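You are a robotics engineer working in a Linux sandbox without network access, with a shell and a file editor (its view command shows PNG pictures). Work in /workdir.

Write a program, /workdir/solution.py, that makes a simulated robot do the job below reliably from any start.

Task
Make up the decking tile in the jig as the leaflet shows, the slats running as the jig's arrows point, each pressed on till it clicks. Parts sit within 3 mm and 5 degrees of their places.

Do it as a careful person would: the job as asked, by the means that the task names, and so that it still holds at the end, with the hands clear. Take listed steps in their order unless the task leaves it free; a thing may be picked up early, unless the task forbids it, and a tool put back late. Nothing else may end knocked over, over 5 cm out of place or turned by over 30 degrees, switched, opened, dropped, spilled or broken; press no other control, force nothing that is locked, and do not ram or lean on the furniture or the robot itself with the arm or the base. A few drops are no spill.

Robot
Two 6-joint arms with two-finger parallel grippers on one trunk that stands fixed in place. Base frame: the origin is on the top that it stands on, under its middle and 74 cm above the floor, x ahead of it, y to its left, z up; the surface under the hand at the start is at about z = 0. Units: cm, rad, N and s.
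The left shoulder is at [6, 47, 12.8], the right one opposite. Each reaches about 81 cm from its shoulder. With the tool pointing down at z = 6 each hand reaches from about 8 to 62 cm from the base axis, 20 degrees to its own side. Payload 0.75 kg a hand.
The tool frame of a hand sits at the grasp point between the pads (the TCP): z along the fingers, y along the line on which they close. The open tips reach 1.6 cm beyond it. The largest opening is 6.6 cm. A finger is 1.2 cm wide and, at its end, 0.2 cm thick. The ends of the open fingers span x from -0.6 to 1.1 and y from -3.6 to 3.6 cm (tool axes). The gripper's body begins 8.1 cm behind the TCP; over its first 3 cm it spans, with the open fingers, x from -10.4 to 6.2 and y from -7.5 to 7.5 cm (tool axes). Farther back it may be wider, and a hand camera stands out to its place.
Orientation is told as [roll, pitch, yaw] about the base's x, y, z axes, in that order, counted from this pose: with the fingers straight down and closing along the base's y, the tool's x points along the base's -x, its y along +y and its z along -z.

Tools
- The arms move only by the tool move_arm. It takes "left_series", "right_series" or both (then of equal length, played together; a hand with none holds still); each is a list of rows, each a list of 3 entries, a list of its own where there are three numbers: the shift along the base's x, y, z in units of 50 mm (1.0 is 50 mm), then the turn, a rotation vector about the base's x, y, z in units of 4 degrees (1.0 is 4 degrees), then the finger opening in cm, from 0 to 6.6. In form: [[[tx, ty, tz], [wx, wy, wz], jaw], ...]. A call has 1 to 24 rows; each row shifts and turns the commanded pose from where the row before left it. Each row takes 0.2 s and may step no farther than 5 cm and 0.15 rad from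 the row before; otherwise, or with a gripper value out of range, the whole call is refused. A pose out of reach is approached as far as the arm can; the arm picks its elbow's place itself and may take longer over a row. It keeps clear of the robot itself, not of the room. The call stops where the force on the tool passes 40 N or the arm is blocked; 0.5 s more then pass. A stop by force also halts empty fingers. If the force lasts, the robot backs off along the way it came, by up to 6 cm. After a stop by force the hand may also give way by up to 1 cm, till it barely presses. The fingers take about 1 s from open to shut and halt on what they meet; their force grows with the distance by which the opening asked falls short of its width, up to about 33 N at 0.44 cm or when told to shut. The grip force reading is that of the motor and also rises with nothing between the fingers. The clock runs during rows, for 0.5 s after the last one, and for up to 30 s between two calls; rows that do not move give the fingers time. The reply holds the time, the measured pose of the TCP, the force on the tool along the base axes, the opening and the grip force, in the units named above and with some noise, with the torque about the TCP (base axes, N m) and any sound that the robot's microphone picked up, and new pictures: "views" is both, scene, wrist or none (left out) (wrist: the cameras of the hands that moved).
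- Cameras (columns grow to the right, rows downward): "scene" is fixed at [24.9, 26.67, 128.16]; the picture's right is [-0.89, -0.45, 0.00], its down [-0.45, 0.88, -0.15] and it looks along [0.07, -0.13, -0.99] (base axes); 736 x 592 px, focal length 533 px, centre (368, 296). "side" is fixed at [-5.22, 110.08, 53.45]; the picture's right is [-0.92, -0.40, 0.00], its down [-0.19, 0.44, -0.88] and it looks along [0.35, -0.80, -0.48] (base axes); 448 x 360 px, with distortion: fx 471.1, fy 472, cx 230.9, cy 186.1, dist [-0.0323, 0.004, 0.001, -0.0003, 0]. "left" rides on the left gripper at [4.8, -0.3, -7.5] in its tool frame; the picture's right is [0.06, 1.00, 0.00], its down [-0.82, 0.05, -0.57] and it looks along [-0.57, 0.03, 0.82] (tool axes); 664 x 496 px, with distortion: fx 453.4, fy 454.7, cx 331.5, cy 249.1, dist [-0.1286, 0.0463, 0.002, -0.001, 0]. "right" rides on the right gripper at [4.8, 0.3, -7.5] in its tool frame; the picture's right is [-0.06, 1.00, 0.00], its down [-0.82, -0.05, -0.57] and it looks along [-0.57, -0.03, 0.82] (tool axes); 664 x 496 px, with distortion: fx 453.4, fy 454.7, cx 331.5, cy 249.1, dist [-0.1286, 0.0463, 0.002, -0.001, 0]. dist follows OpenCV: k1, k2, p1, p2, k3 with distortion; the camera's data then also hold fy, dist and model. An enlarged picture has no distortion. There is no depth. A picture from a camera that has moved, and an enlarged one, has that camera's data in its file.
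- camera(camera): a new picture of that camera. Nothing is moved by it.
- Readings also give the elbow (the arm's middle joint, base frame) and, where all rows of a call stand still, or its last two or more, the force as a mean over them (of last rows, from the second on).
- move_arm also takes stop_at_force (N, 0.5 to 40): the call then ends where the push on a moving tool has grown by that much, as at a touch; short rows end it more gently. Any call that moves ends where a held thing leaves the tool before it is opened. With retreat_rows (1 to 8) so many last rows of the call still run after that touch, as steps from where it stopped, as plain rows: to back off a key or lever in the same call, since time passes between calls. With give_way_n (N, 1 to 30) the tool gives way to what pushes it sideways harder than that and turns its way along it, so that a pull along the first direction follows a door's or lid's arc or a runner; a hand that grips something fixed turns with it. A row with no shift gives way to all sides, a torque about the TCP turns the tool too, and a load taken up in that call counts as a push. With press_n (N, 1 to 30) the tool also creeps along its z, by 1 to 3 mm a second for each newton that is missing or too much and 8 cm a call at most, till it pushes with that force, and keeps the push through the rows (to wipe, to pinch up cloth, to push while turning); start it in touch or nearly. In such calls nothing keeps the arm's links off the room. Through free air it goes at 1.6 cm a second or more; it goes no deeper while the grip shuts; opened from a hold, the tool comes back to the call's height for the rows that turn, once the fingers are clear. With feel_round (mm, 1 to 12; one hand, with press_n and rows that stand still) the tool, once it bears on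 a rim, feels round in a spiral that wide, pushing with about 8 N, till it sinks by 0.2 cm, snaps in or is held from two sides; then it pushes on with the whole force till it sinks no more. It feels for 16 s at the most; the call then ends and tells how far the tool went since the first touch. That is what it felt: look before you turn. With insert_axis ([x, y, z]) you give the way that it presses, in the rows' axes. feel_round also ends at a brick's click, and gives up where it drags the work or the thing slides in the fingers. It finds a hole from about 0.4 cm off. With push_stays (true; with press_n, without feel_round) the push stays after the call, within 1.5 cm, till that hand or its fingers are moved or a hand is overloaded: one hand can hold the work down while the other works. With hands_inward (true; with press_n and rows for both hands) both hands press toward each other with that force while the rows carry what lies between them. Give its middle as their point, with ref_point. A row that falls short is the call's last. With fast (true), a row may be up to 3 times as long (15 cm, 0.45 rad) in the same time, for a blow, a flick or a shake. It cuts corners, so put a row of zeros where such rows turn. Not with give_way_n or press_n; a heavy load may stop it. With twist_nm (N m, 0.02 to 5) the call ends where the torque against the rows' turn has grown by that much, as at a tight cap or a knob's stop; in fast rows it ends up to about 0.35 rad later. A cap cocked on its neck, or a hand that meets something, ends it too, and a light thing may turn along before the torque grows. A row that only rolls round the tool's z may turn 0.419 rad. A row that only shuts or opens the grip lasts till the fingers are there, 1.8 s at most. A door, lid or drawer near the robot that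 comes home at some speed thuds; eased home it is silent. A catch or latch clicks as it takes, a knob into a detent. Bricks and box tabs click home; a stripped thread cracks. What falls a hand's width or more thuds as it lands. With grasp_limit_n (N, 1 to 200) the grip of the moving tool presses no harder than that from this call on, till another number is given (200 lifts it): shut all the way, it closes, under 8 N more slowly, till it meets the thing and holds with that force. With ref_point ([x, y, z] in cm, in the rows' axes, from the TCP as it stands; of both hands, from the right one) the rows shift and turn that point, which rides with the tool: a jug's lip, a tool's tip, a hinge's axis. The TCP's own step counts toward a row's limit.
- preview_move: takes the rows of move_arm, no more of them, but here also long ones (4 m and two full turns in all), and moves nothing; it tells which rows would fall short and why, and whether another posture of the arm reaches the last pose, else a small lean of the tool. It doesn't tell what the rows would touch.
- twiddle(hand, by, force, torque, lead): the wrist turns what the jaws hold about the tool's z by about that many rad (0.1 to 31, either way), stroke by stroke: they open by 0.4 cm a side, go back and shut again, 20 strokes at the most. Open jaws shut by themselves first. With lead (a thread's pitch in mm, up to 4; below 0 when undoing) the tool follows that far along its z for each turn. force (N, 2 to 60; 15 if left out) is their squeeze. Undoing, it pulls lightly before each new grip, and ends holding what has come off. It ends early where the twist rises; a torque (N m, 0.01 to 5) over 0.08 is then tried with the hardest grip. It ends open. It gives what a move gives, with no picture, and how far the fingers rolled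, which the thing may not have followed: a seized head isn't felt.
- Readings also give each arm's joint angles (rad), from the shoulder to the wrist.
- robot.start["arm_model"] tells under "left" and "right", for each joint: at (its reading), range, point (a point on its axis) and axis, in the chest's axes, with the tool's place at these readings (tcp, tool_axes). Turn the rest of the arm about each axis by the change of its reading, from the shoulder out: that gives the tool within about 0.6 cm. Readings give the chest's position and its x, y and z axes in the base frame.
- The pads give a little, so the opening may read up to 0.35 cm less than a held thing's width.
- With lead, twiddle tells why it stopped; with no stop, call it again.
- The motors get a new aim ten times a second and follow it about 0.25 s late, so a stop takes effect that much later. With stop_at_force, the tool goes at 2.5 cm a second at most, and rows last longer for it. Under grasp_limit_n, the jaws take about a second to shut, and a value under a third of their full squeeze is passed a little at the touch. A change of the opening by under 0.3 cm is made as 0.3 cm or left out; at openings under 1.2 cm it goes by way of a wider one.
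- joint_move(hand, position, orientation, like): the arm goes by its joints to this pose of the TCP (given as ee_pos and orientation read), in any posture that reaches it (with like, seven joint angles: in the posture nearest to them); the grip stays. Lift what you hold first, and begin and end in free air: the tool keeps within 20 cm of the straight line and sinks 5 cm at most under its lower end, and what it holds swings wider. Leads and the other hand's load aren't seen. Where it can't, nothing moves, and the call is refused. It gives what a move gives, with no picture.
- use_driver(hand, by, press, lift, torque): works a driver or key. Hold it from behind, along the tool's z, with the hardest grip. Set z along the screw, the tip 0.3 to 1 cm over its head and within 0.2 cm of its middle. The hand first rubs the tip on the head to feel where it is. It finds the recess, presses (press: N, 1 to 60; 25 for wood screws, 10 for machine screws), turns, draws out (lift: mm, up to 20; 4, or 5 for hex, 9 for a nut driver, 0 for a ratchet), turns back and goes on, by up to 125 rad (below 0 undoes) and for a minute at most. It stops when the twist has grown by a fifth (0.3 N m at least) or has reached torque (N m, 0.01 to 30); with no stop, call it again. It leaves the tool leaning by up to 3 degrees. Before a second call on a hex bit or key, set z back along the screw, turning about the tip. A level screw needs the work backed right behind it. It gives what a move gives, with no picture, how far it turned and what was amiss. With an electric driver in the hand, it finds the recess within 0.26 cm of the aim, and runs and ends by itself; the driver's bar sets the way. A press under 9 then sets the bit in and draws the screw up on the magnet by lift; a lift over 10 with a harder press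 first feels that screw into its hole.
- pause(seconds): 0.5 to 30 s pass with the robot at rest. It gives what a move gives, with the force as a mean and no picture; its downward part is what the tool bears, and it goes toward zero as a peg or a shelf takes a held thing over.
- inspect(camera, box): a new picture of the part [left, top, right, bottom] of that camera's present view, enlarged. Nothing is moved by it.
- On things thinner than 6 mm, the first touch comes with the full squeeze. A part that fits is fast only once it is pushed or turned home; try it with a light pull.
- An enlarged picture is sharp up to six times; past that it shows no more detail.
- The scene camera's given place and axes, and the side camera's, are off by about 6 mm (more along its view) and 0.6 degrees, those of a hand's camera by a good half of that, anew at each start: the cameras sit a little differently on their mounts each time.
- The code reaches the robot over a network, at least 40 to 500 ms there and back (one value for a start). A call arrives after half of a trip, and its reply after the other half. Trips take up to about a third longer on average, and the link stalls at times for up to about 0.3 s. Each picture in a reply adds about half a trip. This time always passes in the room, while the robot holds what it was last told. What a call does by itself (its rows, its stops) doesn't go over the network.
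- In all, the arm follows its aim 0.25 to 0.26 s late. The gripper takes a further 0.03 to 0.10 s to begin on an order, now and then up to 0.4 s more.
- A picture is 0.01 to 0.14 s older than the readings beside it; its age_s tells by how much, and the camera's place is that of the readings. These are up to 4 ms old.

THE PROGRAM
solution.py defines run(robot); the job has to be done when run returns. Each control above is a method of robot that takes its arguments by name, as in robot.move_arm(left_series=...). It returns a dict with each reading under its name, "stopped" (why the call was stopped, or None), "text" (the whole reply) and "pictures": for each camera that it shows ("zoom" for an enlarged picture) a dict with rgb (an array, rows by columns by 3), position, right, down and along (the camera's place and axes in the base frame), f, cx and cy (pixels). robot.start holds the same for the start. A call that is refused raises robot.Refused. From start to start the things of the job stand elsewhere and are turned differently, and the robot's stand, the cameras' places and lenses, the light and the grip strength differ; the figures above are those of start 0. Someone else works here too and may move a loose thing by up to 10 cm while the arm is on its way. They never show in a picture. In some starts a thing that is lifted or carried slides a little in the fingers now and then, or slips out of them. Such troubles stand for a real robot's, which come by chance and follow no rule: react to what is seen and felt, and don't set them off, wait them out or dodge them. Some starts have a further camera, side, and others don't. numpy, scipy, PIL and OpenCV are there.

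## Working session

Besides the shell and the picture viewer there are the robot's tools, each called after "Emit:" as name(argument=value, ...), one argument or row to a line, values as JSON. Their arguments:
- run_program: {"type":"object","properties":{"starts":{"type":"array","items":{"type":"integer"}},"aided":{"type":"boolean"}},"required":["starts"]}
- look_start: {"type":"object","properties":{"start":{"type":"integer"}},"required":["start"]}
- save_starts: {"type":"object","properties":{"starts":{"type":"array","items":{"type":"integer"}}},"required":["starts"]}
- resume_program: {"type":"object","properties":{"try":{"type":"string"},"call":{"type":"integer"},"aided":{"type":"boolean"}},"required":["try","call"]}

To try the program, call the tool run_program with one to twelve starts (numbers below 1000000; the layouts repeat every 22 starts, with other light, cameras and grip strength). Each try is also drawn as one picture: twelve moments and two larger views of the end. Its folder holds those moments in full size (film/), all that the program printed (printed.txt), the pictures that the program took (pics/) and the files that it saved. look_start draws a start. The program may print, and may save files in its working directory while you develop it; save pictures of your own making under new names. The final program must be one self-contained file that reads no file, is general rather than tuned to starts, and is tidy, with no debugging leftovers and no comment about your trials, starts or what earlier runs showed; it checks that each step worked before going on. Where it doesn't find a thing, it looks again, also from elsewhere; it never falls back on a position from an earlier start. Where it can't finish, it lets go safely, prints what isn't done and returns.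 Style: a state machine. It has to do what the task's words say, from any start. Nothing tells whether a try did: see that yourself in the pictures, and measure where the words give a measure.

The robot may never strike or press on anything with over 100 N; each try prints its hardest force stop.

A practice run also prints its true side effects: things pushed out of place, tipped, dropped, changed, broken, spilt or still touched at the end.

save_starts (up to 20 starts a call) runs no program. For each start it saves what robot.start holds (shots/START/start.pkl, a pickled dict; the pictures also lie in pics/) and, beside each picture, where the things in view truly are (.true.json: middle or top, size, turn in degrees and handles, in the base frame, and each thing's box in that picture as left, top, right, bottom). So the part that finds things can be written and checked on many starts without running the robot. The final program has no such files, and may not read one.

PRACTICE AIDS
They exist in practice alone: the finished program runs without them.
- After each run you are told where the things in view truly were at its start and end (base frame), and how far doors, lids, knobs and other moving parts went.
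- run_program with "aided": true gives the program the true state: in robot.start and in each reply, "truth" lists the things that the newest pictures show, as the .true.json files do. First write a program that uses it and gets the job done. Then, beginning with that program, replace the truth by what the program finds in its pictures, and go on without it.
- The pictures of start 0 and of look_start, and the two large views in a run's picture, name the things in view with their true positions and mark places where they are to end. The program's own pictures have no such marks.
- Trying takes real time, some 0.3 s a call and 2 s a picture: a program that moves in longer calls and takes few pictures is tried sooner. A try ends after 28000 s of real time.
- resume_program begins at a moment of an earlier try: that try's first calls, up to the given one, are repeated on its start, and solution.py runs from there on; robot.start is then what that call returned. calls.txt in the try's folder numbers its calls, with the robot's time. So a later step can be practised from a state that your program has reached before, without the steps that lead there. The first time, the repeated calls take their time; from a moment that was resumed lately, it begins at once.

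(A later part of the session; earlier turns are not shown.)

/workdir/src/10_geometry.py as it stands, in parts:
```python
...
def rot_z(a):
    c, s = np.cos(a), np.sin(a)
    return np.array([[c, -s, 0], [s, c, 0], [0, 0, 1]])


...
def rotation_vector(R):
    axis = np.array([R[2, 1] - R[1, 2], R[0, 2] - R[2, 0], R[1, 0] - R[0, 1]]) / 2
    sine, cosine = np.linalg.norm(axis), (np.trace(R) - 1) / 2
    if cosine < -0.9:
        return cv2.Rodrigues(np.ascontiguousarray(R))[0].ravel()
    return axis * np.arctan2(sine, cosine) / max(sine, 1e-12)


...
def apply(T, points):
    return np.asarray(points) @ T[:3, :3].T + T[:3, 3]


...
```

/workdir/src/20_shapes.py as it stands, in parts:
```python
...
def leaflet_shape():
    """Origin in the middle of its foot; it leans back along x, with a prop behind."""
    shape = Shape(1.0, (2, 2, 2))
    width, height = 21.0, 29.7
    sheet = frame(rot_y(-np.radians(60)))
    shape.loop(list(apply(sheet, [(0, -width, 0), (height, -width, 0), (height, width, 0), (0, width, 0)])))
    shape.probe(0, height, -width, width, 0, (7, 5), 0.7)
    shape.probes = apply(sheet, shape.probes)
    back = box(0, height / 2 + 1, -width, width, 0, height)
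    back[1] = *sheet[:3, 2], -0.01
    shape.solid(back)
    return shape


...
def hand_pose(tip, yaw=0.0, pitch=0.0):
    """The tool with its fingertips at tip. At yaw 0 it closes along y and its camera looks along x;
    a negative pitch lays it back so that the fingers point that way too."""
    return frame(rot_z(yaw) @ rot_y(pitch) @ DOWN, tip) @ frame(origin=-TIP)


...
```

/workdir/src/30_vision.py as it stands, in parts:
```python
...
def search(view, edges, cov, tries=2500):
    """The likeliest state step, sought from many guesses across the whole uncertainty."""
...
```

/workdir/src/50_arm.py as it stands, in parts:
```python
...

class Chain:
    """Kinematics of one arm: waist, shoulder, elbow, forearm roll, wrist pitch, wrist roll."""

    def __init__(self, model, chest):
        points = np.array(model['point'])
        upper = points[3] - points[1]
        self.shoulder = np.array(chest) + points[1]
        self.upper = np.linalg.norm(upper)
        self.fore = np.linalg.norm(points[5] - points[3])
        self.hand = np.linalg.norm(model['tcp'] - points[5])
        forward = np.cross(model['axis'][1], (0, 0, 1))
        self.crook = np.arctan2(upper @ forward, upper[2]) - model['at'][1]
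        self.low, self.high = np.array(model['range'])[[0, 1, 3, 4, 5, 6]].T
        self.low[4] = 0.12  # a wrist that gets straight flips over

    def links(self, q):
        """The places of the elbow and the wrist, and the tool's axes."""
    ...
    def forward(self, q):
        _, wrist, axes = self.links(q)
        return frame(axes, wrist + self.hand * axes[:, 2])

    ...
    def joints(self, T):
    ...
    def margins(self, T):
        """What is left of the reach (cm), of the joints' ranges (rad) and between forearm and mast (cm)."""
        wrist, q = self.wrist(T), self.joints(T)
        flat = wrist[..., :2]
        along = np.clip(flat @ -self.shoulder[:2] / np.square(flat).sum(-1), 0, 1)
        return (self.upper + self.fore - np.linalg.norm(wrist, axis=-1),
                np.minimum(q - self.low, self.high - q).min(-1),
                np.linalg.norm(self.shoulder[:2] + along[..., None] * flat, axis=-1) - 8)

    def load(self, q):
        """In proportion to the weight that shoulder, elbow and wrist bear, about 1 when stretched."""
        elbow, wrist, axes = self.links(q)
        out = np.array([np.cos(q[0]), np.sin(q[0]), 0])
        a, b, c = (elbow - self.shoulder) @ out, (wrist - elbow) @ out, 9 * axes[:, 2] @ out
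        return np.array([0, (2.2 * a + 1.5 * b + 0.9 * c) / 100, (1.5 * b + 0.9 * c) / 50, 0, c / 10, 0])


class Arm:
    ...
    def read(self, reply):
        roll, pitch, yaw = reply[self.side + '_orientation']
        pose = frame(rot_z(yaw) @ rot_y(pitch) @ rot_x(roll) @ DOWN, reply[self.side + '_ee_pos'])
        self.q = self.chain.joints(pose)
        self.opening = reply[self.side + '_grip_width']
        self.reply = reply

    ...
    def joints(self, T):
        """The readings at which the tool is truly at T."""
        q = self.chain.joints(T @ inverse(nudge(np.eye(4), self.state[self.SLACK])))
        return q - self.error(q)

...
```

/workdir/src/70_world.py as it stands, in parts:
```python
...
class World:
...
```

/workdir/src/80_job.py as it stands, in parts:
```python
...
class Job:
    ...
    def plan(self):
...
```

```bash
cd /workdir; python - <<'E'
import pickle,re,sys
sys.path.insert(0,'dev')
from lib import *
o=pickle.load(open('runs/017_start2/prev.pkl','rb'))
print(o[0][3]); print(o[30][3])
for tag,T,q,t in o[:120]:
    if 'body' in t or 'short' in t: print(tag,np.round(q,2),re.findall(r'row \d+: [^;)]*[;)][^;)]*',t)[-1:])
E
```

```text
left hand would fall short: row 8, 9, 10, 11, 12 (row 8: the arm would meet the robot's body; short by 0.4 cm and 0.017 rad; no clear posture reaches the last pose from here; it does with the tool turned by [0.0, 0.262, 0.0] rad about the base axes)
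every row is in reach
('own', -90, 14, 3) [-1.57 -0.54  2.72  0.    0.97  0.  ] ["row 8: the arm would meet the robot's body; short by 0.4 cm and 0.017 rad"]
('own', -90, 14, 12) [-1.57 -0.71  2.48  0.    1.37  0.  ] ["row 8: the arm would meet the robot's body; short by 0.4 cm and 0.017 rad"]
('own', -90, 14, 22) [-1.57 -0.72  2.15  0.    1.72 -0.  ] ["row 9: the arm would meet the robot's body; short by 3.0 cm and 0.122 rad"]
('own', -90, 14, 32) [-1.57 -0.62  1.75  0.    2.02 -0.  ] ["row 8: the arm would meet the robot's body; short by 0.4 cm and 0.017 rad"]
('own', -90, 18, 3) [-1.57 -0.37  2.6   0.    0.91  0.  ] ["row 8: the arm would meet the robot's body; short by 0.4 cm and 0.017 rad"]
('own', -90, 18, 12) [-1.57 -0.55  2.39  0.    1.3   0.  ] ["row 8: the arm would meet the robot's body; short by 0.4 cm and 0.017 rad"]
('own', -90, 18, 22) [-1.57 -0.58  2.07  0.    1.65 -0.  ] ["row 8: the arm would meet the robot's body; short by 0.4 cm and 0.017 rad"]
('own', -90, 18, 32) [-1.57 -0.51  1.68  0.    1.97  0.  ] ["row 8: the arm would meet the robot's body; short by 0.4 cm and 0.017 rad"]
('own', -90, 22, 3) [-1.57 -0.23  2.48  0.    0.89  0.  ] ["row 8: the arm would meet the robot's body; short by 0.5 cm and 0.017 rad"]
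('own', -90, 22, 12) [-1.57 -0.4   2.28  0.    1.26  0.  ] ["row 8: the arm would meet the robot's body; short by 0.5 cm and 0.017 rad"]
('own', -90, 22, 22) [-1.57 -0.45  1.98  0.    1.61 -0.  ] ["row 8: the arm would meet the robot's body; short by 0.4 cm and 0.017 rad"]
('own', -90, 22, 32) [-1.57 -0.38  1.59  0.    1.94  0.  ] ["row 8: the arm would meet the robot's body; short by 0.4 cm and 0.017 rad"]
('own', -90, 26, 3) [-1.57 -0.1   2.35  0.    0.9   0.  ] ["row 8: the arm would meet the robot's body; short by 0.5 cm and 0.017 rad"]
('own', -90, 26, 12) [-1.57 -0.26  2.16  0.    1.24  0.  ] ["row 8: the arm would meet the robot's body; short by 0.4 cm and 0.017 rad"]
('own', -90, 26, 22) [-1.57 -0.32  1.87  0.    1.58  0.  ] ["row 8: the arm would meet the robot's body; short by 0.4 cm and 0.017 rad"]
('own', -90, 26, 32) [-1.57 -0.26  1.48  0.    1.92 -0.  ] ["row 8: the arm would meet the robot's body; short by 0.4 cm and 0.017 rad"]
('own', -90, 30, 3) [-1.57  0.02  2.2   0.    0.92 -0.  ] ["row 8: the arm would meet the robot's body; short by 0.5 cm and 0.017 rad"]
('own', -90, 30, 12) [-1.57 -0.13  2.03  0.    1.24 -0.  ] ["row 8: the arm would meet the robot's body; short by 0.4 cm and 0.017 rad"]
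('own', -90, 30, 22) [-1.57 -0.18  1.75  0.    1.58 -0.  ] ["row 8: the arm would meet the robot's body; short by 0.5 cm and 0.017 rad"]
('own', -90, 30, 32) [-1.57 -0.13  1.35  0.    1.92 -0.  ] ["row 8: the arm would meet the robot's body; short by 0.4 cm and 0.017 rad"]
('own', 70, 14, 3) [ 1.22 -0.54  2.72  0.    0.97 -0.  ] ["row 12: the arm would meet the robot's body; short by 2.4 cm and 0.052 rad"]
('own', 70, 14, 12) [ 1.22 -0.71  2.48  0.    1.37  0.  ] ["row 12: the arm would meet the robot's body; short by 2.3 cm and 0.052 rad"]
('own', 70, 14, 22) [ 1.22 -0.72  2.15  0.    1.72 -0.  ] ["row 12: the arm would meet the robot's body; short by 2.0 cm and 0.052 rad"]
('own', 70, 14, 32) [ 1.22 -0.62  1.75  0.    2.02 -0.  ] ["row 12: the arm would meet the robot's body; short by 2.1 cm and 0.052 rad"]
('own', 70, 18, 3) [ 1.22 -0.37  2.6   0.    0.91  0.  ] ["row 12: the arm would meet the robot's body; short by 2.4 cm and 0.052 rad"]
('own', 70, 18, 12) [ 1.22 -0.55  2.39  0.    1.3   0.  ] ["row 12: the arm would meet the robot's body; short by 2.4 cm and 0.052 rad"]
('own', 70, 18, 22) [ 1.22 -0.58  2.07  0.    1.65  0.  ] ["row 12: the arm would meet the robot's body; short by 2.3 cm and 0.052 rad"]
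('own', 70, 18, 32) [ 1.22 -0.51  1.68  0.    1.97  0.  ] ["row 12: the arm would meet the robot's body; short by 2.3 cm and 0.052 rad"]
('own', 70, 22, 3) [ 1.22 -0.23  2.48  0.    0.89  0.  ] ["row 12: the arm would meet the robot's body; short by 2.5 cm and 0.052 rad"]
('own', 70, 22, 12) [ 1.22 -0.4   2.28  0.    1.26  0.  ] ["row 12: the arm would meet the robot's body; short by 2.4 cm and 0.052 rad"]
('own', 70, 22, 22) [ 1.22 -0.45  1.98  0.    1.61  0.  ] ["row 12: the arm would meet the robot's body; short by 2.5 cm and 0.052 rad"]
('own', 70, 22, 32) [ 1.22 -0.38  1.59  0.    1.94  0.  ] ["row 12: the arm would meet the robot's body; short by 2.3 cm and 0.052 rad"]
('own', 70, 26, 3) [ 1.22 -0.1   2.35  0.    0.9   0.  ] ["row 12: the arm would meet the robot's body; short by 2.7 cm and 0.052 rad"]
('own', 70, 26, 12) [ 1.22 -0.26  2.16  0.    1.24  0.  ] ["row 12: the arm would meet the robot's body; short by 2.6 cm and 0.052 rad"]
('own', 70, 26, 22) [ 1.22 -0.32  1.87  0.    1.58  0.  ] ["row 12: the arm would meet the robot's body; short by 2.5 cm and 0.052 rad"]
('own', 70, 26, 32) [ 1.22 -0.26  1.48  0.    1.92  0.  ] ["row 12: the arm would meet the robot's body; short by 2.5 cm and 0.052 rad"]
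('own', 70, 30, 3) [1.22 0.02 2.2  0.   0.92 0.  ] ["row 12: the arm would meet the robot's body; short by 2.8 cm and 0.052 rad"]
('own', 70, 30, 12) [ 1.22 -0.13  2.03  0.    1.24 -0.  ] ["row 12: the arm would meet the robot's body; short by 2.8 cm and 0.052 rad"]
('own', 70, 30, 22) [ 1.22 -0.18  1.75  0.    1.58 -0.  ] ["row 12: the arm would meet the robot's body; short by 2.8 cm and 0.052 rad"]
('own', 70, 30, 32) [ 1.22 -0.13  1.35  0.    1.92  0.  ] ["row 12: the arm would meet the robot's body; short by 2.8 cm and 0.052 rad"]
('own', 100, 14, 3) [ 1.75 -0.54  2.72  0.    0.97 -0.  ] ["row 10: the arm would meet the robot's body; short by 4.5 cm and 0.105 rad"]
('own', 100, 14, 12) [ 1.75 -0.71  2.48  0.    1.37  0.  ] ["row 10: the arm would meet the robot's body; short by 4.1 cm and 0.105 rad"]
('own', 100, 14, 22) [ 1.75 -0.72  2.15  0.    1.72  0.  ] ["row 10: the arm would meet the robot's body; short by 4.0 cm and 0.105 rad"]
('own', 100, 14, 32) [ 1.75 -0.62  1.75  0.    2.02  0.  ] ["row 10: the arm would meet the robot's body; short by 4.0 cm and 0.105 rad"]
('own', 100, 18, 3) [ 1.75 -0.37  2.6   0.    0.91 -0.  ] ["row 10: the arm would meet the robot's body; short by 4.8 cm and 0.105 rad"]
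('own', 100, 18, 12) [ 1.75 -0.55  2.39  0.    1.3   0.  ] ["row 10: the arm would meet the robot's body; short by 4.5 cm and 0.105 rad"]
('own', 100, 18, 22) [ 1.75 -0.58  2.07  0.    1.65 -0.  ] ["row 10: the arm would meet the robot's body; short by 4.3 cm and 0.105 rad"]
('own', 100, 18, 32) [ 1.75 -0.51  1.68  0.    1.97  0.  ] ["row 10: the arm would meet the robot's body; short by 4.4 cm and 0.105 rad"]
('own', 100, 22, 3) [ 1.75 -0.23  2.48  0.    0.89 -0.  ] ["row 10: the arm would meet the robot's body; short by 5.2 cm and 0.105 rad"]
('own', 100, 22, 12) [ 1.75 -0.4   2.28  0.    1.26  0.  ] ["row 10: the arm would meet the robot's body; short by 4.9 cm and 0.105 rad"]
('own', 100, 22, 22) [ 1.75 -0.45  1.98  0.    1.61 -0.  ] ["row 10: the arm would meet the robot's body; short by 4.7 cm and 0.105 rad"]
('own', 100, 22, 32) [ 1.75 -0.38  1.59  0.    1.94  0.  ] ["row 10: the arm would meet the robot's body; short by 4.8 cm and 0.105 rad"]
('own', 100, 26, 3) [ 1.75 -0.1   2.35  0.    0.9  -0.  ] ["row 10: the arm would meet the robot's body; short by 5.6 cm and 0.105 rad"]
('own', 100, 26, 12) [ 1.75 -0.26  2.16  0.    1.24  0.  ] ["row 10: the arm would meet the robot's body; short by 5.3 cm and 0.105 rad"]
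('own', 100, 26, 22) [ 1.75 -0.32  1.87  0.    1.58  0.  ] ["row 10: the arm would meet the robot's body; short by 5.2 cm and 0.105 rad"]
('own', 100, 26, 32) [ 1.75 -0.26  1.48  0.    1.92 -0.  ] ["row 10: the arm would meet the robot's body; short by 5.2 cm and 0.105 rad"]
('own', 100, 30, 3) [1.75 0.02 2.2  0.   0.92 0.  ] ["row 10: the arm would meet the robot's body; short by 6.0 cm and 0.105 rad"]
('own', 100, 30, 12) [ 1.75 -0.13  2.03  0.    1.24 -0.  ] ["row 10: the arm would meet the robot's body; short by 5.8 cm and 0.105 rad"]
('own', 100, 30, 22) [ 1.75 -0.18  1.75  0.    1.58  0.  ] ["row 10: the arm would meet the robot's body; short by 5.7 cm and 0.105 rad"]
('own', 100, 30, 32) [ 1.75 -0.13  1.35  0.    1.92 -0.  ] ["row 10: the arm would meet the robot's body; short by 5.7 cm and 0.105 rad"]
```

```bash
cd /workdir; python - <<'E'
import pickle,re,sys
sys.path.insert(0,'dev')
from lib import *
o=pickle.load(open('runs/017_start2/prev.pkl','rb'))
s=pickle.load(open('shots/2/start.pkl','rb')); print(s['left_joint angles'], s['right_joint angles'])
for tag,T,q,t in sorted(o[120:],key=lambda x:x[2][0]):
    bad='short' in t
    d=np.linalg.norm(apply(T,BODY_HULL)[:,:2],axis=1).min()
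    if (bad and q[0]>-1.26) or (not bad and (q[0]<-1.22 or d<6)): print('BAD' if bad else 'ok ',np.round(T[:3,3],0),np.round(q,2),round(d,1),re.findall(r'row \d+: [^;)]*[;)][^;)]*',t)[-1:])
print(sum('short' in t for _,_,_,t in o[120:]))
E
```

```text
[0.925, 0.372, 0.0, 1.101, 0.0, 1.684, 0.918] [0.855, -0.072, 0.0, 1.381, 0.0, 1.847, 0.852]
ok  [10.  9.  7.] [-1.35  0.01  2.22 -0.45  0.55  0.88] 6.2 []
ok  [8. 9. 2.] [-1.35  0.22  2.1  -0.5   0.71  1.45] 5.3 []
ok  [16. 14.  3.] [-1.35  0.06  2.24  0.25  0.65 -0.82] 14.1 []
ok  [14. -2. 10.] [-1.34  0.67  1.03 -0.19  1.62  2.32] 5.1 []
ok  [14. 10.  4.] [-1.34  0.33  1.8  -0.03  1.14  2.92] 9.7 []
ok  [23. -6.  2.] [-1.34  0.87  0.9   0.24  1.42  1.32] 9.4 []
ok  [12. 10.  9.] [-1.33  0.23  1.75 -0.17  1.31 -0.83] 6.6 []
ok  [17. -0.  8.] [-1.33  0.5   1.35 -0.01  1.28  0.74] 7.9 []
ok  [14. 17.  4.] [-1.33  0.11  2.1   0.05  1.01 -2.72] 12.3 []
ok  [18.  4.  6.] [-1.32  0.31  1.72  0.06  0.95 -0.34] 9.8 []
ok  [22. 11.  8.] [-1.32  0.17  1.92  0.4   1.01 -1.53] 12.6 []
ok  [12. 13.  8.] [-1.32  0.02  2.06 -0.15  0.97  0.99] 8.9 []
ok  [16.  8.  4.] [-1.31  0.29  1.86  0.01  0.95  2.93] 10.9 []
ok  [17. 12.  5.] [-1.31  0.24  1.87  0.07  1.16  0.41] 7.4 []
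ok  [21. -5.  7.] [-1.3   0.68  1.07  0.05  1.33 -0.7 ] 13.3 []
ok  [14. 10.  9.] [-1.3   0.29  1.68 -0.1   1.36 -0.43] 9.8 []
ok  [14.  5.  8.] [-1.3   0.4   1.52 -0.2   1.38 -0.86] 7.1 []
ok  [15. 14.  5.] [-1.3   0.13  2.04 -0.    0.96 -2.07] 12.7 []
ok  [12. 17.  2.] [-1.3   0.08  2.23 -0.17  0.81 -1.7 ] 13.5 []
ok  [23. -0.  6.] [-1.3   0.62  1.21  0.21  1.37  1.27] 8.7 []
ok  [21. -1.  9.] [-1.29  0.58  1.16  0.03  1.43 -2.37] 11.4 []
ok  [18. -4.  9.] [-1.28  0.51  1.31 -0.14  1.17 -2.39] 10.7 []
ok  [11. 15.  5.] [-1.28  0.    2.22 -0.31  0.85  1.37] 10.0 []
ok  [23.  2.  9.] [-1.28  0.53  1.27  0.14  1.4   1.13] 8.6 []
ok  [23. -8.  2.] [-1.27  0.79  1.07 -0.    1.13  0.03] 13.5 []
ok  [19.  5.  6.] [-1.27  0.38  1.62 -0.02  1.15  1.75] 9.0 []
ok  [15. -1.  5.] [-1.27  0.7   1.15 -0.27  1.52 -0.84] 10.5 []
ok  [17.  0.  8.] [-1.27  0.63  1.16 -0.19  1.55  2.38] 7.0 []
ok  [16. 14.  2.] [-1.27  0.25  1.98 -0.04  1.05  2.89] 13.3 []
ok  [24. -4.  9.] [-1.26  0.58  1.19  0.11  1.21  2.54] 10.0 []
ok  [19.  7.  3.] [-1.26  0.4   1.72  0.03  1.07 -2.67] 10.7 []
ok  [24. -4.  2.] [-1.26  0.74  1.12  0.06  1.25  2.05] 12.9 []
ok  [19.  6.  2.] [-1.24  0.42  1.7  -0.05  1.05  2.15] 7.6 []
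ok  [22. -8.  5.] [-1.24  0.77  1.   -0.14  1.26  0.9 ] 15.4 []
ok  [23. -9.  3.] [-1.23  0.87  0.85 -0.15  1.33 -2.06] 15.8 []
ok  [15. 20.  9.] [-1.23 -0.21  2.29 -0.01  0.92  0.06] 14.2 []
ok  [20. -1.  2.] [-1.23  0.67  1.26 -0.19  1.27 -1.2 ] 13.4 []
134
```

```bash
cd /workdir; cat > dev/prev.py <<'E'
import lib,re
from lib import *
def run(robot):
    w=World(robot)
    for arm in w.arms:
        ch=arm.chain
        for sgn in (-1,1):
          for rad,z in ((25,12),(45,6)):
            q1=ch.joints(hand_pose((*(ch.shoulder+rad*rot_z(sgn*1.0)[:,0])[:2],z),sgn*1.0))
            qs=[arm.q+(q1-arm.q)*t for t in np.linspace(0,1,7)[1:]]+[q1+np.r_[sgn*k*.04,0,0,0,0,0] for k in range(1,19)]
            rows=[]; A=ch.forward(arm.q)
            for q in qs:
                B=ch.forward(q); rows.append([list((B[:3,3]-A[:3,3])/5),list(np.degrees(rotation_vector(B[:3,:3]@A[:3,:3].T))/4),6.6]); A=B
            t=robot.preview_move(**{arm.side+'_series':rows})['text']
            m=re.search(r'\(row (\d+): (.*?); short by ([\d.]+) cm and ([\d.]+) rad',t)
            print(arm.side,sgn,rad,*( (round(qs[int(m[1])-1][0]-sgn*float(m[3])/rad,3),m[2],t[-120:] if rad==45 else '') if m else (t,)))
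E
```

```text
(no output)
```

Emit:
run_program(
  starts=[0,5],
)

```text
start 0: the program ran to its end; ended at 3 s after 8 calls; force stops 0; side effects: none; picture: runs/018_start0/film.png
truly, at the start (base frame, cm): corner joiner middle [36.5, 43.6, 0.9], turned -63.0 degrees; tile mat middle [34.1, 58.9, 1.1], turned 76.0 degrees; tile mat middle [16.4, 27.3, 1.1], turned -120.0 degrees; tile mat middle [41.3, 31.1, 1.1], turned 5.0 degrees; tile mat middle [60.2, 47.6, 1.1], turned 56.0 degrees; dark slat middle [25.5, -12.3, 0.9], turned -87.0 degrees; pale slat middle [5.0, -24.4, 0.9], turned -135.0 degrees; dark slat middle [41.1, -32.9, 0.9], turned 91.0 degrees; dark slat middle [68.3, -15.6, 0.9], turned 32.0 degrees; pale slat middle [51.8, -11.8, 0.9], turned -96.0 degrees; dark slat middle [24.0, -26.9, 0.9], turned -71.0 degrees; dark slat middle [33.1, -13.1, 0.9], turned 78.0 degrees; pale slat middle [44.4, -12.2, 0.9], turned -103.0 degrees; dark slat middle [10.1, -5.7, 0.9], turned 66.0 degrees; dark slat middle [71.7, -31.8, 0.9], turned -54.0 degrees; pale slat middle [17.8, 9.5, 0.9], turned 88.0 degrees
truly, at the end (base frame, cm): corner joiner middle [36.5, 43.6, 0.9], turned -63.0 degrees; tile mat middle [34.1, 58.9, 1.1], turned 76.0 degrees; tile mat middle [16.4, 27.3, 1.1], turned -120.0 degrees; tile mat middle [41.3, 31.1, 1.1], turned 5.0 degrees; tile mat middle [60.2, 47.6, 1.1], turned 56.0 degrees; dark slat middle [25.5, -12.3, 0.9], turned -87.0 degrees; pale slat middle [5.0, -24.4, 0.9], turned -135.0 degrees; dark slat middle [41.1, -32.9, 0.9], turned 91.0 degrees; dark slat middle [68.3, -15.6, 0.9], turned 32.0 degrees; pale slat middle [51.8, -11.8, 0.9], turned -96.0 degrees; dark slat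 middle [24.0, -26.9, 0.9], turned -71.0 degrees; dark slat middle [33.1, -13.1, 0.9], turned 78.0 degrees; pale slat middle [44.4, -12.2, 0.9], turned -103.0 degrees; dark slat middle [10.1, -5.7, 0.9], turned 66.0 degrees; dark slat middle [71.7, -31.8, 0.9], turned -54.0 degrees; pale slat middle [17.8, 9.5, 0.9], turned 88.0 degrees
left -1 25 -1.344 the arm would meet the robot's body 
left -1 45 -1.342 the arm would meet the robot's body 5: the arm would meet the robot's body; short by 0.8 cm and 0.017 rad; no clear posture reaches the last pose from here)
left 1 25 1.136 the arm would meet the robot's body 
left 1 45 1.138 the arm would meet the robot's body 0: the arm would meet the robot's body; short by 1.0 cm and 0.017 rad; no clear posture reaches the last pose from here)
right -1 25 -1.124 the arm would meet the robot's body 
right -1 45 -1.138 the arm would meet the robot's body 0: the arm would meet the robot's body; short by 1.0 cm and 0.017 rad; no clear posture reaches the last pose from here)
right 1 25 1.352 the arm would meet the robot's body 
right 1 45 1.347 the arm would meet the robot's body 5: the arm would meet the robot's body; short by 0.6 cm and 0.017 rad; no clear posture reaches the last pose from here)

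start 5: the program ran to its end; ended at 1 s after 8 calls; force stops 0; side effects: none; picture: runs/018_start5/film.png
truly, at the start (base frame, cm): corner joiner middle [54.1, 39.8, 0.9], turned -62.0 degrees; tile mat middle [32.2, 50.8, 1.1], turned 10.0 degrees; tile mat middle [23.2, 30.9, 1.1], turned -71.0 degrees; tile mat middle [41.2, 31.6, 1.1], turned -83.0 degrees; tile mat middle [55.0, 52.0, 1.1], turned 101.0 degrees; dark slat middle [18.3, 4.9, 0.9], turned -56.0 degrees; pale slat middle [31.6, -22.4, 0.9], turned -96.0 degrees; dark slat middle [13.3, -25.3, 0.9], turned -100.0 degrees; dark slat middle [56.5, -13.7, 0.9], turned -97.0 degrees; pale slat middle [50.4, -15.2, 0.9], turned -87.0 degrees; dark slat middle [23.6, -25.6, 0.9], turned -69.0 degrees; dark slat middle [22.4, -36.6, 0.9], turned 171.0 degrees; pale slat middle [55.5, 1.4, 0.9], turned 90.0 degrees; dark slat middle [40.6, -18.6, 0.9], turned -103.0 degrees; dark slat middle [60.7, -36.5, 0.9], turned 151.0 degrees; pale slat middle [41.8, -33.6, 0.9], turned 102.0 degrees
truly, at the end (base frame, cm): corner joiner middle [54.1, 39.8, 0.9], turned -62.0 degrees; tile mat middle [32.2, 50.8, 1.1], turned 10.0 degrees; tile mat middle [23.2, 30.9, 1.1], turned -71.0 degrees; tile mat middle [41.2, 31.6, 1.1], turned -83.0 degrees; tile mat middle [55.0, 52.0, 1.1], turned 101.0 degrees; dark slat middle [18.3, 4.9, 0.9], turned -56.0 degrees; pale slat middle [31.6, -22.4, 0.9], turned -96.0 degrees; dark slat middle [13.3, -25.3, 0.9], turned -100.0 degrees; dark slat middle [56.5, -13.7, 0.9], turned -97.0 degrees; pale slat middle [50.4, -15.2, 0.9], turned -87.0 degrees; dark slat middle [23.6, -25.6, 0.9], turned -69.0 degrees; dark slat middle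 [22.4, -36.6, 0.9], turned 171.0 degrees; pale slat middle [55.5, 1.4, 0.9], turned 90.0 degrees; dark slat middle [40.6, -18.6, 0.9], turned -103.0 degrees; dark slat middle [60.7, -36.5, 0.9], turned 151.0 degrees; pale slat middle [41.8, -33.6, 0.9], turned 102.0 degrees
left -1 25 -1.348 the arm would meet the robot's body 
left -1 45 -1.344 the arm would meet the robot's body 5: the arm would meet the robot's body; short by 0.7 cm and 0.017 rad; no clear posture reaches the last pose from here)
left 1 25 1.128 the arm would meet the robot's body 
left 1 45 1.136 the arm would meet the robot's body 0: the arm would meet the robot's body; short by 1.1 cm and 0.017 rad; no clear posture reaches the last pose from here)
right -1 25 -1.128 the arm would meet the robot's body 
right -1 45 -1.138 the arm would meet the robot's body 0: the arm would meet the robot's body; short by 1.0 cm and 0.017 rad; no clear posture reaches the last pose from here)
right 1 25 1.348 the arm would meet the robot's body 
right 1 45 1.344 the arm would meet the robot's body 5: the arm would meet the robot's body; short by 0.7 cm and 0.017 rad; no clear posture reaches the last pose from here)
```

```bash
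cd /workdir; cat tmp/plan.py; cat tmp/det.py
```

```text
from det import *
def setup(s):
    r=Fake(s); w=World(r); parts,J,L=pickle.load(open(f'/workdir/surv/w{s}.pkl','rb'))
    A=np.array([p[1][:2,3] for p in parts]); P=[];Q=[]
    for k,T in r.truth:
        i=np.linalg.norm(A-T[:2,3],axis=1).argmin(); P.append(A[i]); Q.append(T[:2,3])
    M=cv2.estimateAffinePartial2D(np.array(P),np.array(Q),ransacReprojThreshold=9)[0]
    fix=lambda T:level(*(M@np.r_[T[:2,3],1]),round(T[2,3],1),heading(T)+np.arctan2(M[1,0],M[0,0]))
    w.jig.state=fix(J); w.leaflet.state=fix(L); w.fixtures=[w.jig,w.leaflet]
    for p,(k,T) in zip(w.parts,parts): p.lies(fix(T),False)
    w.lay_out(ARROWS); return w
def pitch(G): return round(np.degrees(np.arccos(-G[2,2])))*(1 if (G[:3,2]@G[:3,0]*0+G[2,0])>0 else -1)
def park(a):
    w=np.sign(a.chain.shoulder[1])*np.radians(70); p=a.chain.shoulder+21*np.array([np.cos(w),np.sin(w),0]); return hand_pose((p[0],p[1],22),w)
if __name__=='__main__':
  for s in list(map(int,sys.argv[1:])) or range(20):
    w=setup(s); out=[]; t=time.time(); n=0
    for a in w.arms: a.q=a.joints(park(a))
    while w.places and n<60:
        n+=1; kind=min((p.kind for p in w.places),key=KINDS.index); places=[p for p in w.places if p.kind is kind]
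        te=w.terrain(); pl=Planner(te,w.arms,kind,[p.pose for p in places],np.zeros((len(places),2)))
        opts=[(*pl.pick(p.pose),p) for p in w.having('loose') if p.kind is kind]
        c,a,turn,g,p=min(opts,key=lambda o:o[0])
        if not np.isfinite(c):
            out.append('\n   !!%s%s'%(kind.name,show(p.pose)[[0,1,3]].round().tolist())); p.put(places[0].pose,FIXED); w.fill(places[0],p); continue
        G=kind.grips[g]; T=p.pose@turn@G; bad=''
        if te.route(a,T@frame(origin=(0,0,-3)),np.r_[BODY_HULL,finger_hull(5)]) is None: bad+='R1'
        i,D=pl.deliver(a,G,p.pose@turn,kind.awkward[g])[0]
        a.q=a.joints(raised(T,2.6))
        if te.route(a,raised(D@G,2.7),np.r_[BODY_HULL,finger_hull(4),apply(inverse(G),kind.underside)]) is None: bad+='R2'
        a.q=a.joints(raised(D@G,2.7))
        if te.route(a,park(a),np.r_[BODY_HULL,finger_hull(5)]) is None: bad+='R3'
        a.q=a.joints(park(a))
        off=np.linalg.norm(apply(G,TIP)[:2])
        out.append('%s%s%d%s%s%s%s'%(kind.name[0],a.side[0].upper(),pitch(G),'/%.0f'%off if off>.1 else '','~' if i is None else '','(%.1f)'%c if c-(i is None)>1 else '',' ***'+bad if bad else ''))
        p.put(D,FIXED)
        if i is not None: w.fill(places[i],p)
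    print('L%d'%s,show(w.jig.pose)[:2].round(),n,'%.0fs'%(time.time()-t),' '.join(out),flush=True)
import sys,json; sys.path.insert(0,'/workdir/dev')
from lib import *
K={'corner joiner':JOINER,'tile mat':MAT,'dark slat':DARK,'pale slat':PALE}
class Fake:
    def __init__(s,n):
        s.start=pickle.load(open(f'/workdir/shots/{n}/start.pkl','rb')); s.d=pickle.load(open(f'/workdir/surv/{n}.pkl','rb'))
        s.truth=[(K[t['name']],level(*t['centre'][:2],0,np.radians(t['yaw']))) for t in s.d['truth']]
    def camera(s,camera): return s.d
def world(n):
    r=Fake(n); w=World(r); v=w.scene()
    a=w.find_fixture(v,w.camera,w.jig,JIG_FLOOR,TABLE); b=w.find_fixture(v,w.camera,w.leaflet,0,(30,85,-45,45),np.radians(np.arange(-40,41,2.5)))
    ar=w.read_arrows(v,w.camera); w.lay_out(ar); w.discover(v,w.camera,TABLE)
    return r,w,v,(a,b,ar==ARROWS or ar)
if __name__=='__main__':
  for s in list(map(int,sys.argv[1:])) or range(20):
    t=time.time(); r,w,v,ok=world(s); t=time.time()-t
    err=[min(apart(T,p.pose) for p in w.having('loose') if p.kind is k) for k,T in r.truth]
    n=len(w.having('loose')); t2=time.time(); w.confirm(v)
    print(s,ok,show(w.jig.pose),show(w.leaflet.pose),n,len(w.having('loose')),sum(p.perched for p in w.parts),'err %.2f  %.1fs %.1fs'%(max(err),t,time.time()-t2))
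    w.robot=None
    for a in w.arms: a.robot=None; a.reply=None
    pickle.dump(([(KINDS.index(p.kind),p.pose) for p in w.parts],w.jig.pose,w.leaflet.pose),open(f'/workdir/surv/w{s}.pkl','wb'))
```

```bash
cd /workdir; python - <<'E'
import re
p='src/50_arm.py'; s=open(p).read()
s=s.replace("""        self.low[4] = 0.12  # a wrist that gets straight flips over
""","""        self.low[4] = 0.12  # a wrist that gets straight flips over
        self.low[0], self.high[0] = sorted(np.sign(self.shoulder[1]) * np.array(WAIST_RANGE))
""")
s=s.replace("""                np.minimum(q - self.low, self.high - q).min(-1),""","""                (np.minimum(q - self.low, self.high - q) * (4, 1, 1, 1, 1, 1)).min(-1),""")
s=s.replace('''class Chain:
''','''WAIST_RANGE = -1.335, 1.125  # how far the trunk lets an arm turn inward and outward


class Chain:
''')
open(p,'w').write(s)
p='src/80_job.py'; s=open(p).read(); s=s.replace("np.radians(70)","np.radians(60)"); open(p,'w').write(s)
p='tmp/plan.py'; s=open(p).read(); s=s.replace("np.radians(70)","np.radians(60)"); open(p,'w').write(s)
E
cd tmp; (timeout 560 python plan.py 0 1 2 3 4 5 6 7 8 9 > p1.txt 2>&1 & timeout 560 python plan.py 10 11 12 13 14 15 16 17 18 19 > p2.txt 2>&1; wait); cat p1.txt p2.txt
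```

```text
L0 [37. 10.] 22 26s jL0 mL0 mL0 mL0 mL10 pL0 pR10 pR-30(1.2) pR-38/2~(3.2) ***R2 pL10 dR0 dR20 dR-10~ dL-10 dR-10~ dL-10 dR-10~ dL-10 dR-38/2(2.3) dL-44/2~(3.0) dL0 
   !!dark slat[72.0, -32.0, 126.0]
L1 [38. 10.] 21 25s jL0 mL0 mL0 mL0 mL10 pR10 pR-30(1.2) pR0~ pL20 pR0~ pL20 dR0 dR20 dL20(1.1) dL-30(1.3) dR-10~ dL-10 dR-10~ dL-10 
   !!dark slat[5.0, -26.0, 53.0] 
   !!dark slat[72.0, -33.0, 91.0]
L2 [37.  0.] 20 26s jL10 mL0 mL10 mL10 mL10~ mR20 pR0 pR10 pR10 pR-10~ pL-10 dR0 dR0 dR0 dR10 dR20 dR20 dR-20~ dL0 dR-30(1.6)
L3 [37. 10.] 21 28s jL0 mL0 mL0 mL0 mL10 pR10 pR-30(1.2) pR10~ pL10 pR10~ pL10 dR0 dL0 dR20 dR-20/2~ dL0 dR-30/2~(2.1) dL0 dR-38/2(3.0) 
   !!dark slat[8.0, -14.0, 89.0] 
   !!dark slat[9.0, -31.0, 82.0]
L4 [37. 10.] 22 26s jL0 mL0 mL0 mL0 mL10 pR10 pR-30(1.2) pR0~ pL10 
   !!pale slat[73.0, -22.0, 121.0] dR0 dR20 dL20 dR-10~ dL-10 dR-10~ dL-10 dR-10~ dL-10 dR-30~ dL0 
   !!dark slat[4.0, -17.0, 100.0]
L5 [38. 10.] 23 25s jL0 mL0 mL0 mL0 mL10 pR10 pR-30(1.2) pR0~ pL10 pR-44/2~(4.7) pL0 dR0 dL10 dR20 dR-10~ dL-10 dR-10~ dL-10 dR-10~ dL-10 dR20~ dL-10 
   !!dark slat[75.0, -15.0, 110.0]
L6 [37. 10.] 23 27s jL10 mL0 mL0 mL0 mL10 pR10 pR-30(1.2) pR0~ pL0 pR0~ pL0 dR0 dL20 dR20 dR-10~ dL-10 dR-10~ dL-10 dR20~ dL-10 dR20~ dL-10 
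   !!dark slat[66.0, -25.0, 121.0]
L7 [37. 10.] 23 27s jL-10 mL0 mL0 mL0 mL10 pR10 pR-30(1.2) pR0~ pL-10 pR0~ pL-10 dR0 dL20 dR20 dR-10~ dL-10 dR-10~ dL-10 dR-10~ dL-10 dR10~ dL0 dR-38/3(3.9)
L8 [37. 10.] 22 24s jL0 mL0 mL0 mL0 mL10 pR10 pL20(1.1) pR-30(1.2) 
   !!pale slat[64.0, -19.0, 120.0] dR0 dL20 dL20 dR-10~ dL-10 dR-10~ dL-10 dR-10~ dL-10 dR20~ dL-10 dR20~(2.0) dL20
L9 [37. 10.] 24 27s jL0 mL0 mL0 mL0 mL10 pR10 pL-30(1.1) pR0~ pL10 pR0~ pL10 dR0 dR20 dR0~ dL10 dR0~ dL10 dR0~ dL10 dR20~ dL10 dR20~ dL10 dR-38(2.2)
L10 [38. 10.] 24 28s jL-10 mL0 mL0 mL0 mL10 pR10 pR-30(1.2) pR0~ pL-10 pR0~ pL-10 dR0 dL10 dR20 dR-10~ dL-10 dR-10~ dL-10 dR-10~ dL-10 dR20~ dL-10 dR-10/2~ dL20
L11 [37.  0.] 18 22s jL10 mL0 mL10 mL10 mL-38/2(4.2) pR0 pR10 pR10 pL20 dR0 dR0 dR0 dR10 dR20 dR-20 dR-30(1.6) dR-30~ dL0
L12 [38. 10.] 25 30s jL0 mL0 mL0 mL0 mL10 pR10 pR-30(1.2) pR10~ pL0 pR-20~ pL10 dR0 dR20 dR10~ dL0 dR10~ dL0 dR10~ dL0 dR10~ dL0 dR10~ dL0 dR10~ dL20
L13 [38. 10.] 23 27s jL0 mL0 mL0 mL0 mL10 pR10 pR-30(1.2) pL20/2(1.4) pR-30~ pL0 dR0 dR20 dR-10~ dL-10 dR-10~ dL-10 dR-10~ dL-10 dR-10~ dL-10 dR-10~ dL-10 dR-38(2.1)
L14 [ 38. -10.] 19 26s jL10~ jR10 mL10 mL-30(1.2) mL-38(2.0) mL0~ mR10 pR0 pR0 pR0 pR10 dR0 dR0 dR0 dR0 dR0 dR10 dR-30/2(2.1) dR-38/2(3.6)
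L15 [37. 10.] 24 29s jL10 mL0 mL0 mL0 mL10 pR10 pR-30(1.2) pR10~ pL0 pR-30~(2.2) pL0 dR0 dL10 dR-10~ dL-10 dR-10~ dL-10 dR-10~ dL-10 dR-10~ dL-10 dR10~ dL0 dR-38(2.1)
L16 [38. -0.] 20 23s jL-10 mL0 mL10 mL10 mL0~(3.2) mR-38(2.2) pR0 pR10 pR10 pR0~(2.0) pL10/2(1.0) dR0 dR0 dR0 dL10 dR20 dR20 dR-10~ dL-10 
   !!dark slat[13.0, -13.0, 86.0]
L17 [38. -0.] 20 23s jL-10 mL0 mL10 mL10 mL10~ mR20 pR0 pR10 pR10 pR-30~(2.7) pL10 dR0 dR0 dR0 dR10 dR20 dR20 dR-10~ dL-10 dR-30(1.6)
L18 [37. -5.] 18 22s jL-20 mL0 mL20 mR20 mL0~(2.2) mR-30(1.2) pR0 pR0 pR0 pR-30(1.3) dR0 dR0 dR0 dR0 dR-10 dR20 
   !!dark slat[71.0, -42.0, 102.0] 
   !!dark slat[3.0, -27.0, 68.0]
L19 [28. 10.] 22 21s jL0 mL0 mL0 mL0 
   !!mat[-0.0, 26.0, 53.0] pR0 pR10 pR0~ pL10 pR0~ pL20 dR0 dR-10 dR20 dR0~ dL0 dR0~ dL0 dR-30(1.7) dR-38~(2.8) dL20 
   !!dark slat[-2.0, -24.0, 104.0]
```

```bash
cd /workdir; cat > dev/ex2.py <<'E'
import lib
from lib import *
Z=[[0,0,0],[0,0,0],0]
def run(robot):
    def p(r): print(r['time_s'],r['right_ee_pos'],r['right_orientation'],r['right_wrist_force'],r['right_grip_width'],r['stopped'],[l for l in r['text'].splitlines() if not l.startswith(('left','right_','chest','time'))])
    p(robot.start)
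    p(robot.move_arm(right_series=[[[0,0,.2],[0,0,0],0]]*1))
    p(robot.move_arm(right_series=[Z]*3,press_n=10,feel_round=4,insert_axis=[0,0,-1],views='wrist'))
    p(robot.move_arm(right_series=[[[0,0,.1],[0,0,0],0]]*1))
    p(robot.move_arm(right_series=[[[0,0,0],[0,0,0],2.6]]))
    p(robot.move_arm(right_series=[[[0,0,.5],[0,0,0],2.6]]*2,views='wrist'))
E
cat > solution.py <<'E'
import sys; sys.path.insert(0,'/workdir/dev')
from ex2 import run
E
```

```text
(no output)
```

Emit:
resume_program(
  try="016_start2",
  call=179,
)

```text
start 2: the program ran to its end; ended at 528 s after 5 calls; force stops 0; side effects: none; picture: runs/019_start2/film.png
truly, at the start (base frame, cm): corner joiner middle [54.7, 29.7, 0.9], turned 150.0 degrees; tile mat middle [25.2, 43.9, 1.1], turned -38.0 degrees; tile mat middle [20.7, 21.3, 1.1], turned -62.0 degrees; tile mat middle [41.4, 22.2, 1.1], turned -101.0 degrees; tile mat middle [46.1, 44.8, 1.1], turned 13.0 degrees; dark slat middle [11.4, -13.0, 0.9], turned -26.0 degrees; pale slat middle [29.7, -39.5, 0.9], turned -89.0 degrees; dark slat middle [37.1, -41.8, 0.9], turned -90.0 degrees; dark slat middle [69.0, -30.7, 0.9], turned 177.0 degrees; pale slat middle [52.3, -20.8, 0.9], turned 86.0 degrees; dark slat middle [18.9, -35.0, 0.9], turned -120.0 degrees; dark slat middle [27.6, -21.8, 0.9], turned -84.0 degrees; pale slat middle [43.6, -26.3, 0.9], turned -68.0 degrees; dark slat middle [40.1, -54.5, 0.9], turned -4.0 degrees; dark slat middle [52.6, -37.2, 0.9], turned -5.0 degrees; pale slat middle [34.9, -22.5, 0.9], turned -80.0 degrees
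truly, at the end (base frame, cm): corner joiner middle [37.4, 0.0, 1.8], turned 180.0 degrees; tile mat middle [43.8, 6.3, 2.5], turned 180.0 degrees; tile mat middle [31.1, -6.3, 2.5], turned -180.0 degrees; tile mat middle [43.6, -6.4, 2.5], turned 90.0 degrees; tile mat middle [31.2, 6.3, 2.5], turned 90.0 degrees; dark slat middle [11.4, -13.0, 0.9], turned -26.0 degrees; pale slat middle [29.7, -39.5, 0.9], turned -89.0 degrees; dark slat middle [37.1, -41.8, 0.9], turned -90.0 degrees; dark slat middle [69.0, -30.7, 0.9], turned 177.0 degrees; pale slat middle [52.3, -20.8, 0.9], turned 86.0 degrees; dark slat middle [18.9, -35.0, 0.9], turned -120.0 degrees; dark slat middle [27.6, -21.8, 0.9], turned -84.0 degrees; pale slat middle [43.6, -26.3, 0.9], turned -68.0 degrees; dark slat middle [40.1, -54.5, 0.9], turned -4.0 degrees; dark slat middle [52.6, -37.2, 0.9], turned -5.0 degrees; pale slat middle [34.9, -22.5, 0.9], turned -80.0 degrees
514.4 [43.64, -6.59, 4.73] [-0.004, -0.213, -0.02] [0.6, 0.5, 7.9] 1.33 None ["right joints allow a turn about the tool's z of: [2.094, -4.014]"]
515.5 [43.5, -6.77, 4.77] [-0.014, -0.206, -0.021] [-4.1, -5.5, 0.1] 1.33 None ["right joints allow a turn about the tool's z of: [2.094, -4.014]"]
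523.4 [43.4, -6.85, 3.74] [-0.017, -0.21, -0.012] [3.2, 3.5, 1.0] 1.29 stopped in row 3 (right hand): it sank and bears again, or is held from two sides; the commanded pose is now the measured one ["right joints allow a turn about the tool's z of: [2.094, -4.014]", 'the right tool went since the first touch: [-0.23, -0.27, -0.97]', 'stopped in row 3 (right hand): it sank and bears again, or is held from two sides; the commanded pose is now the measured one']
524.7 [43.4, -6.85, 3.75] [-0.017, -0.21, -0.012] [-0.1, -0.3, -4.4] 1.29 None ["right joints allow a turn about the tool's z of: [2.094, -4.014]"]
526.0 [43.36, -6.9, 3.77] [-0.019, -0.208, -0.013] [-1.2, -0.6, -1.8] 2.58 None ["right joints allow a turn about the tool's z of: [2.094, -4.014]"]
527.3 [43.31, -7.03, 7.96] [-0.033, -0.199, -0.01] [-0.1, 1.7, -4.2] 2.58 None ["right joints allow a turn about the tool's z of: [2.094, -3.84]"]
```

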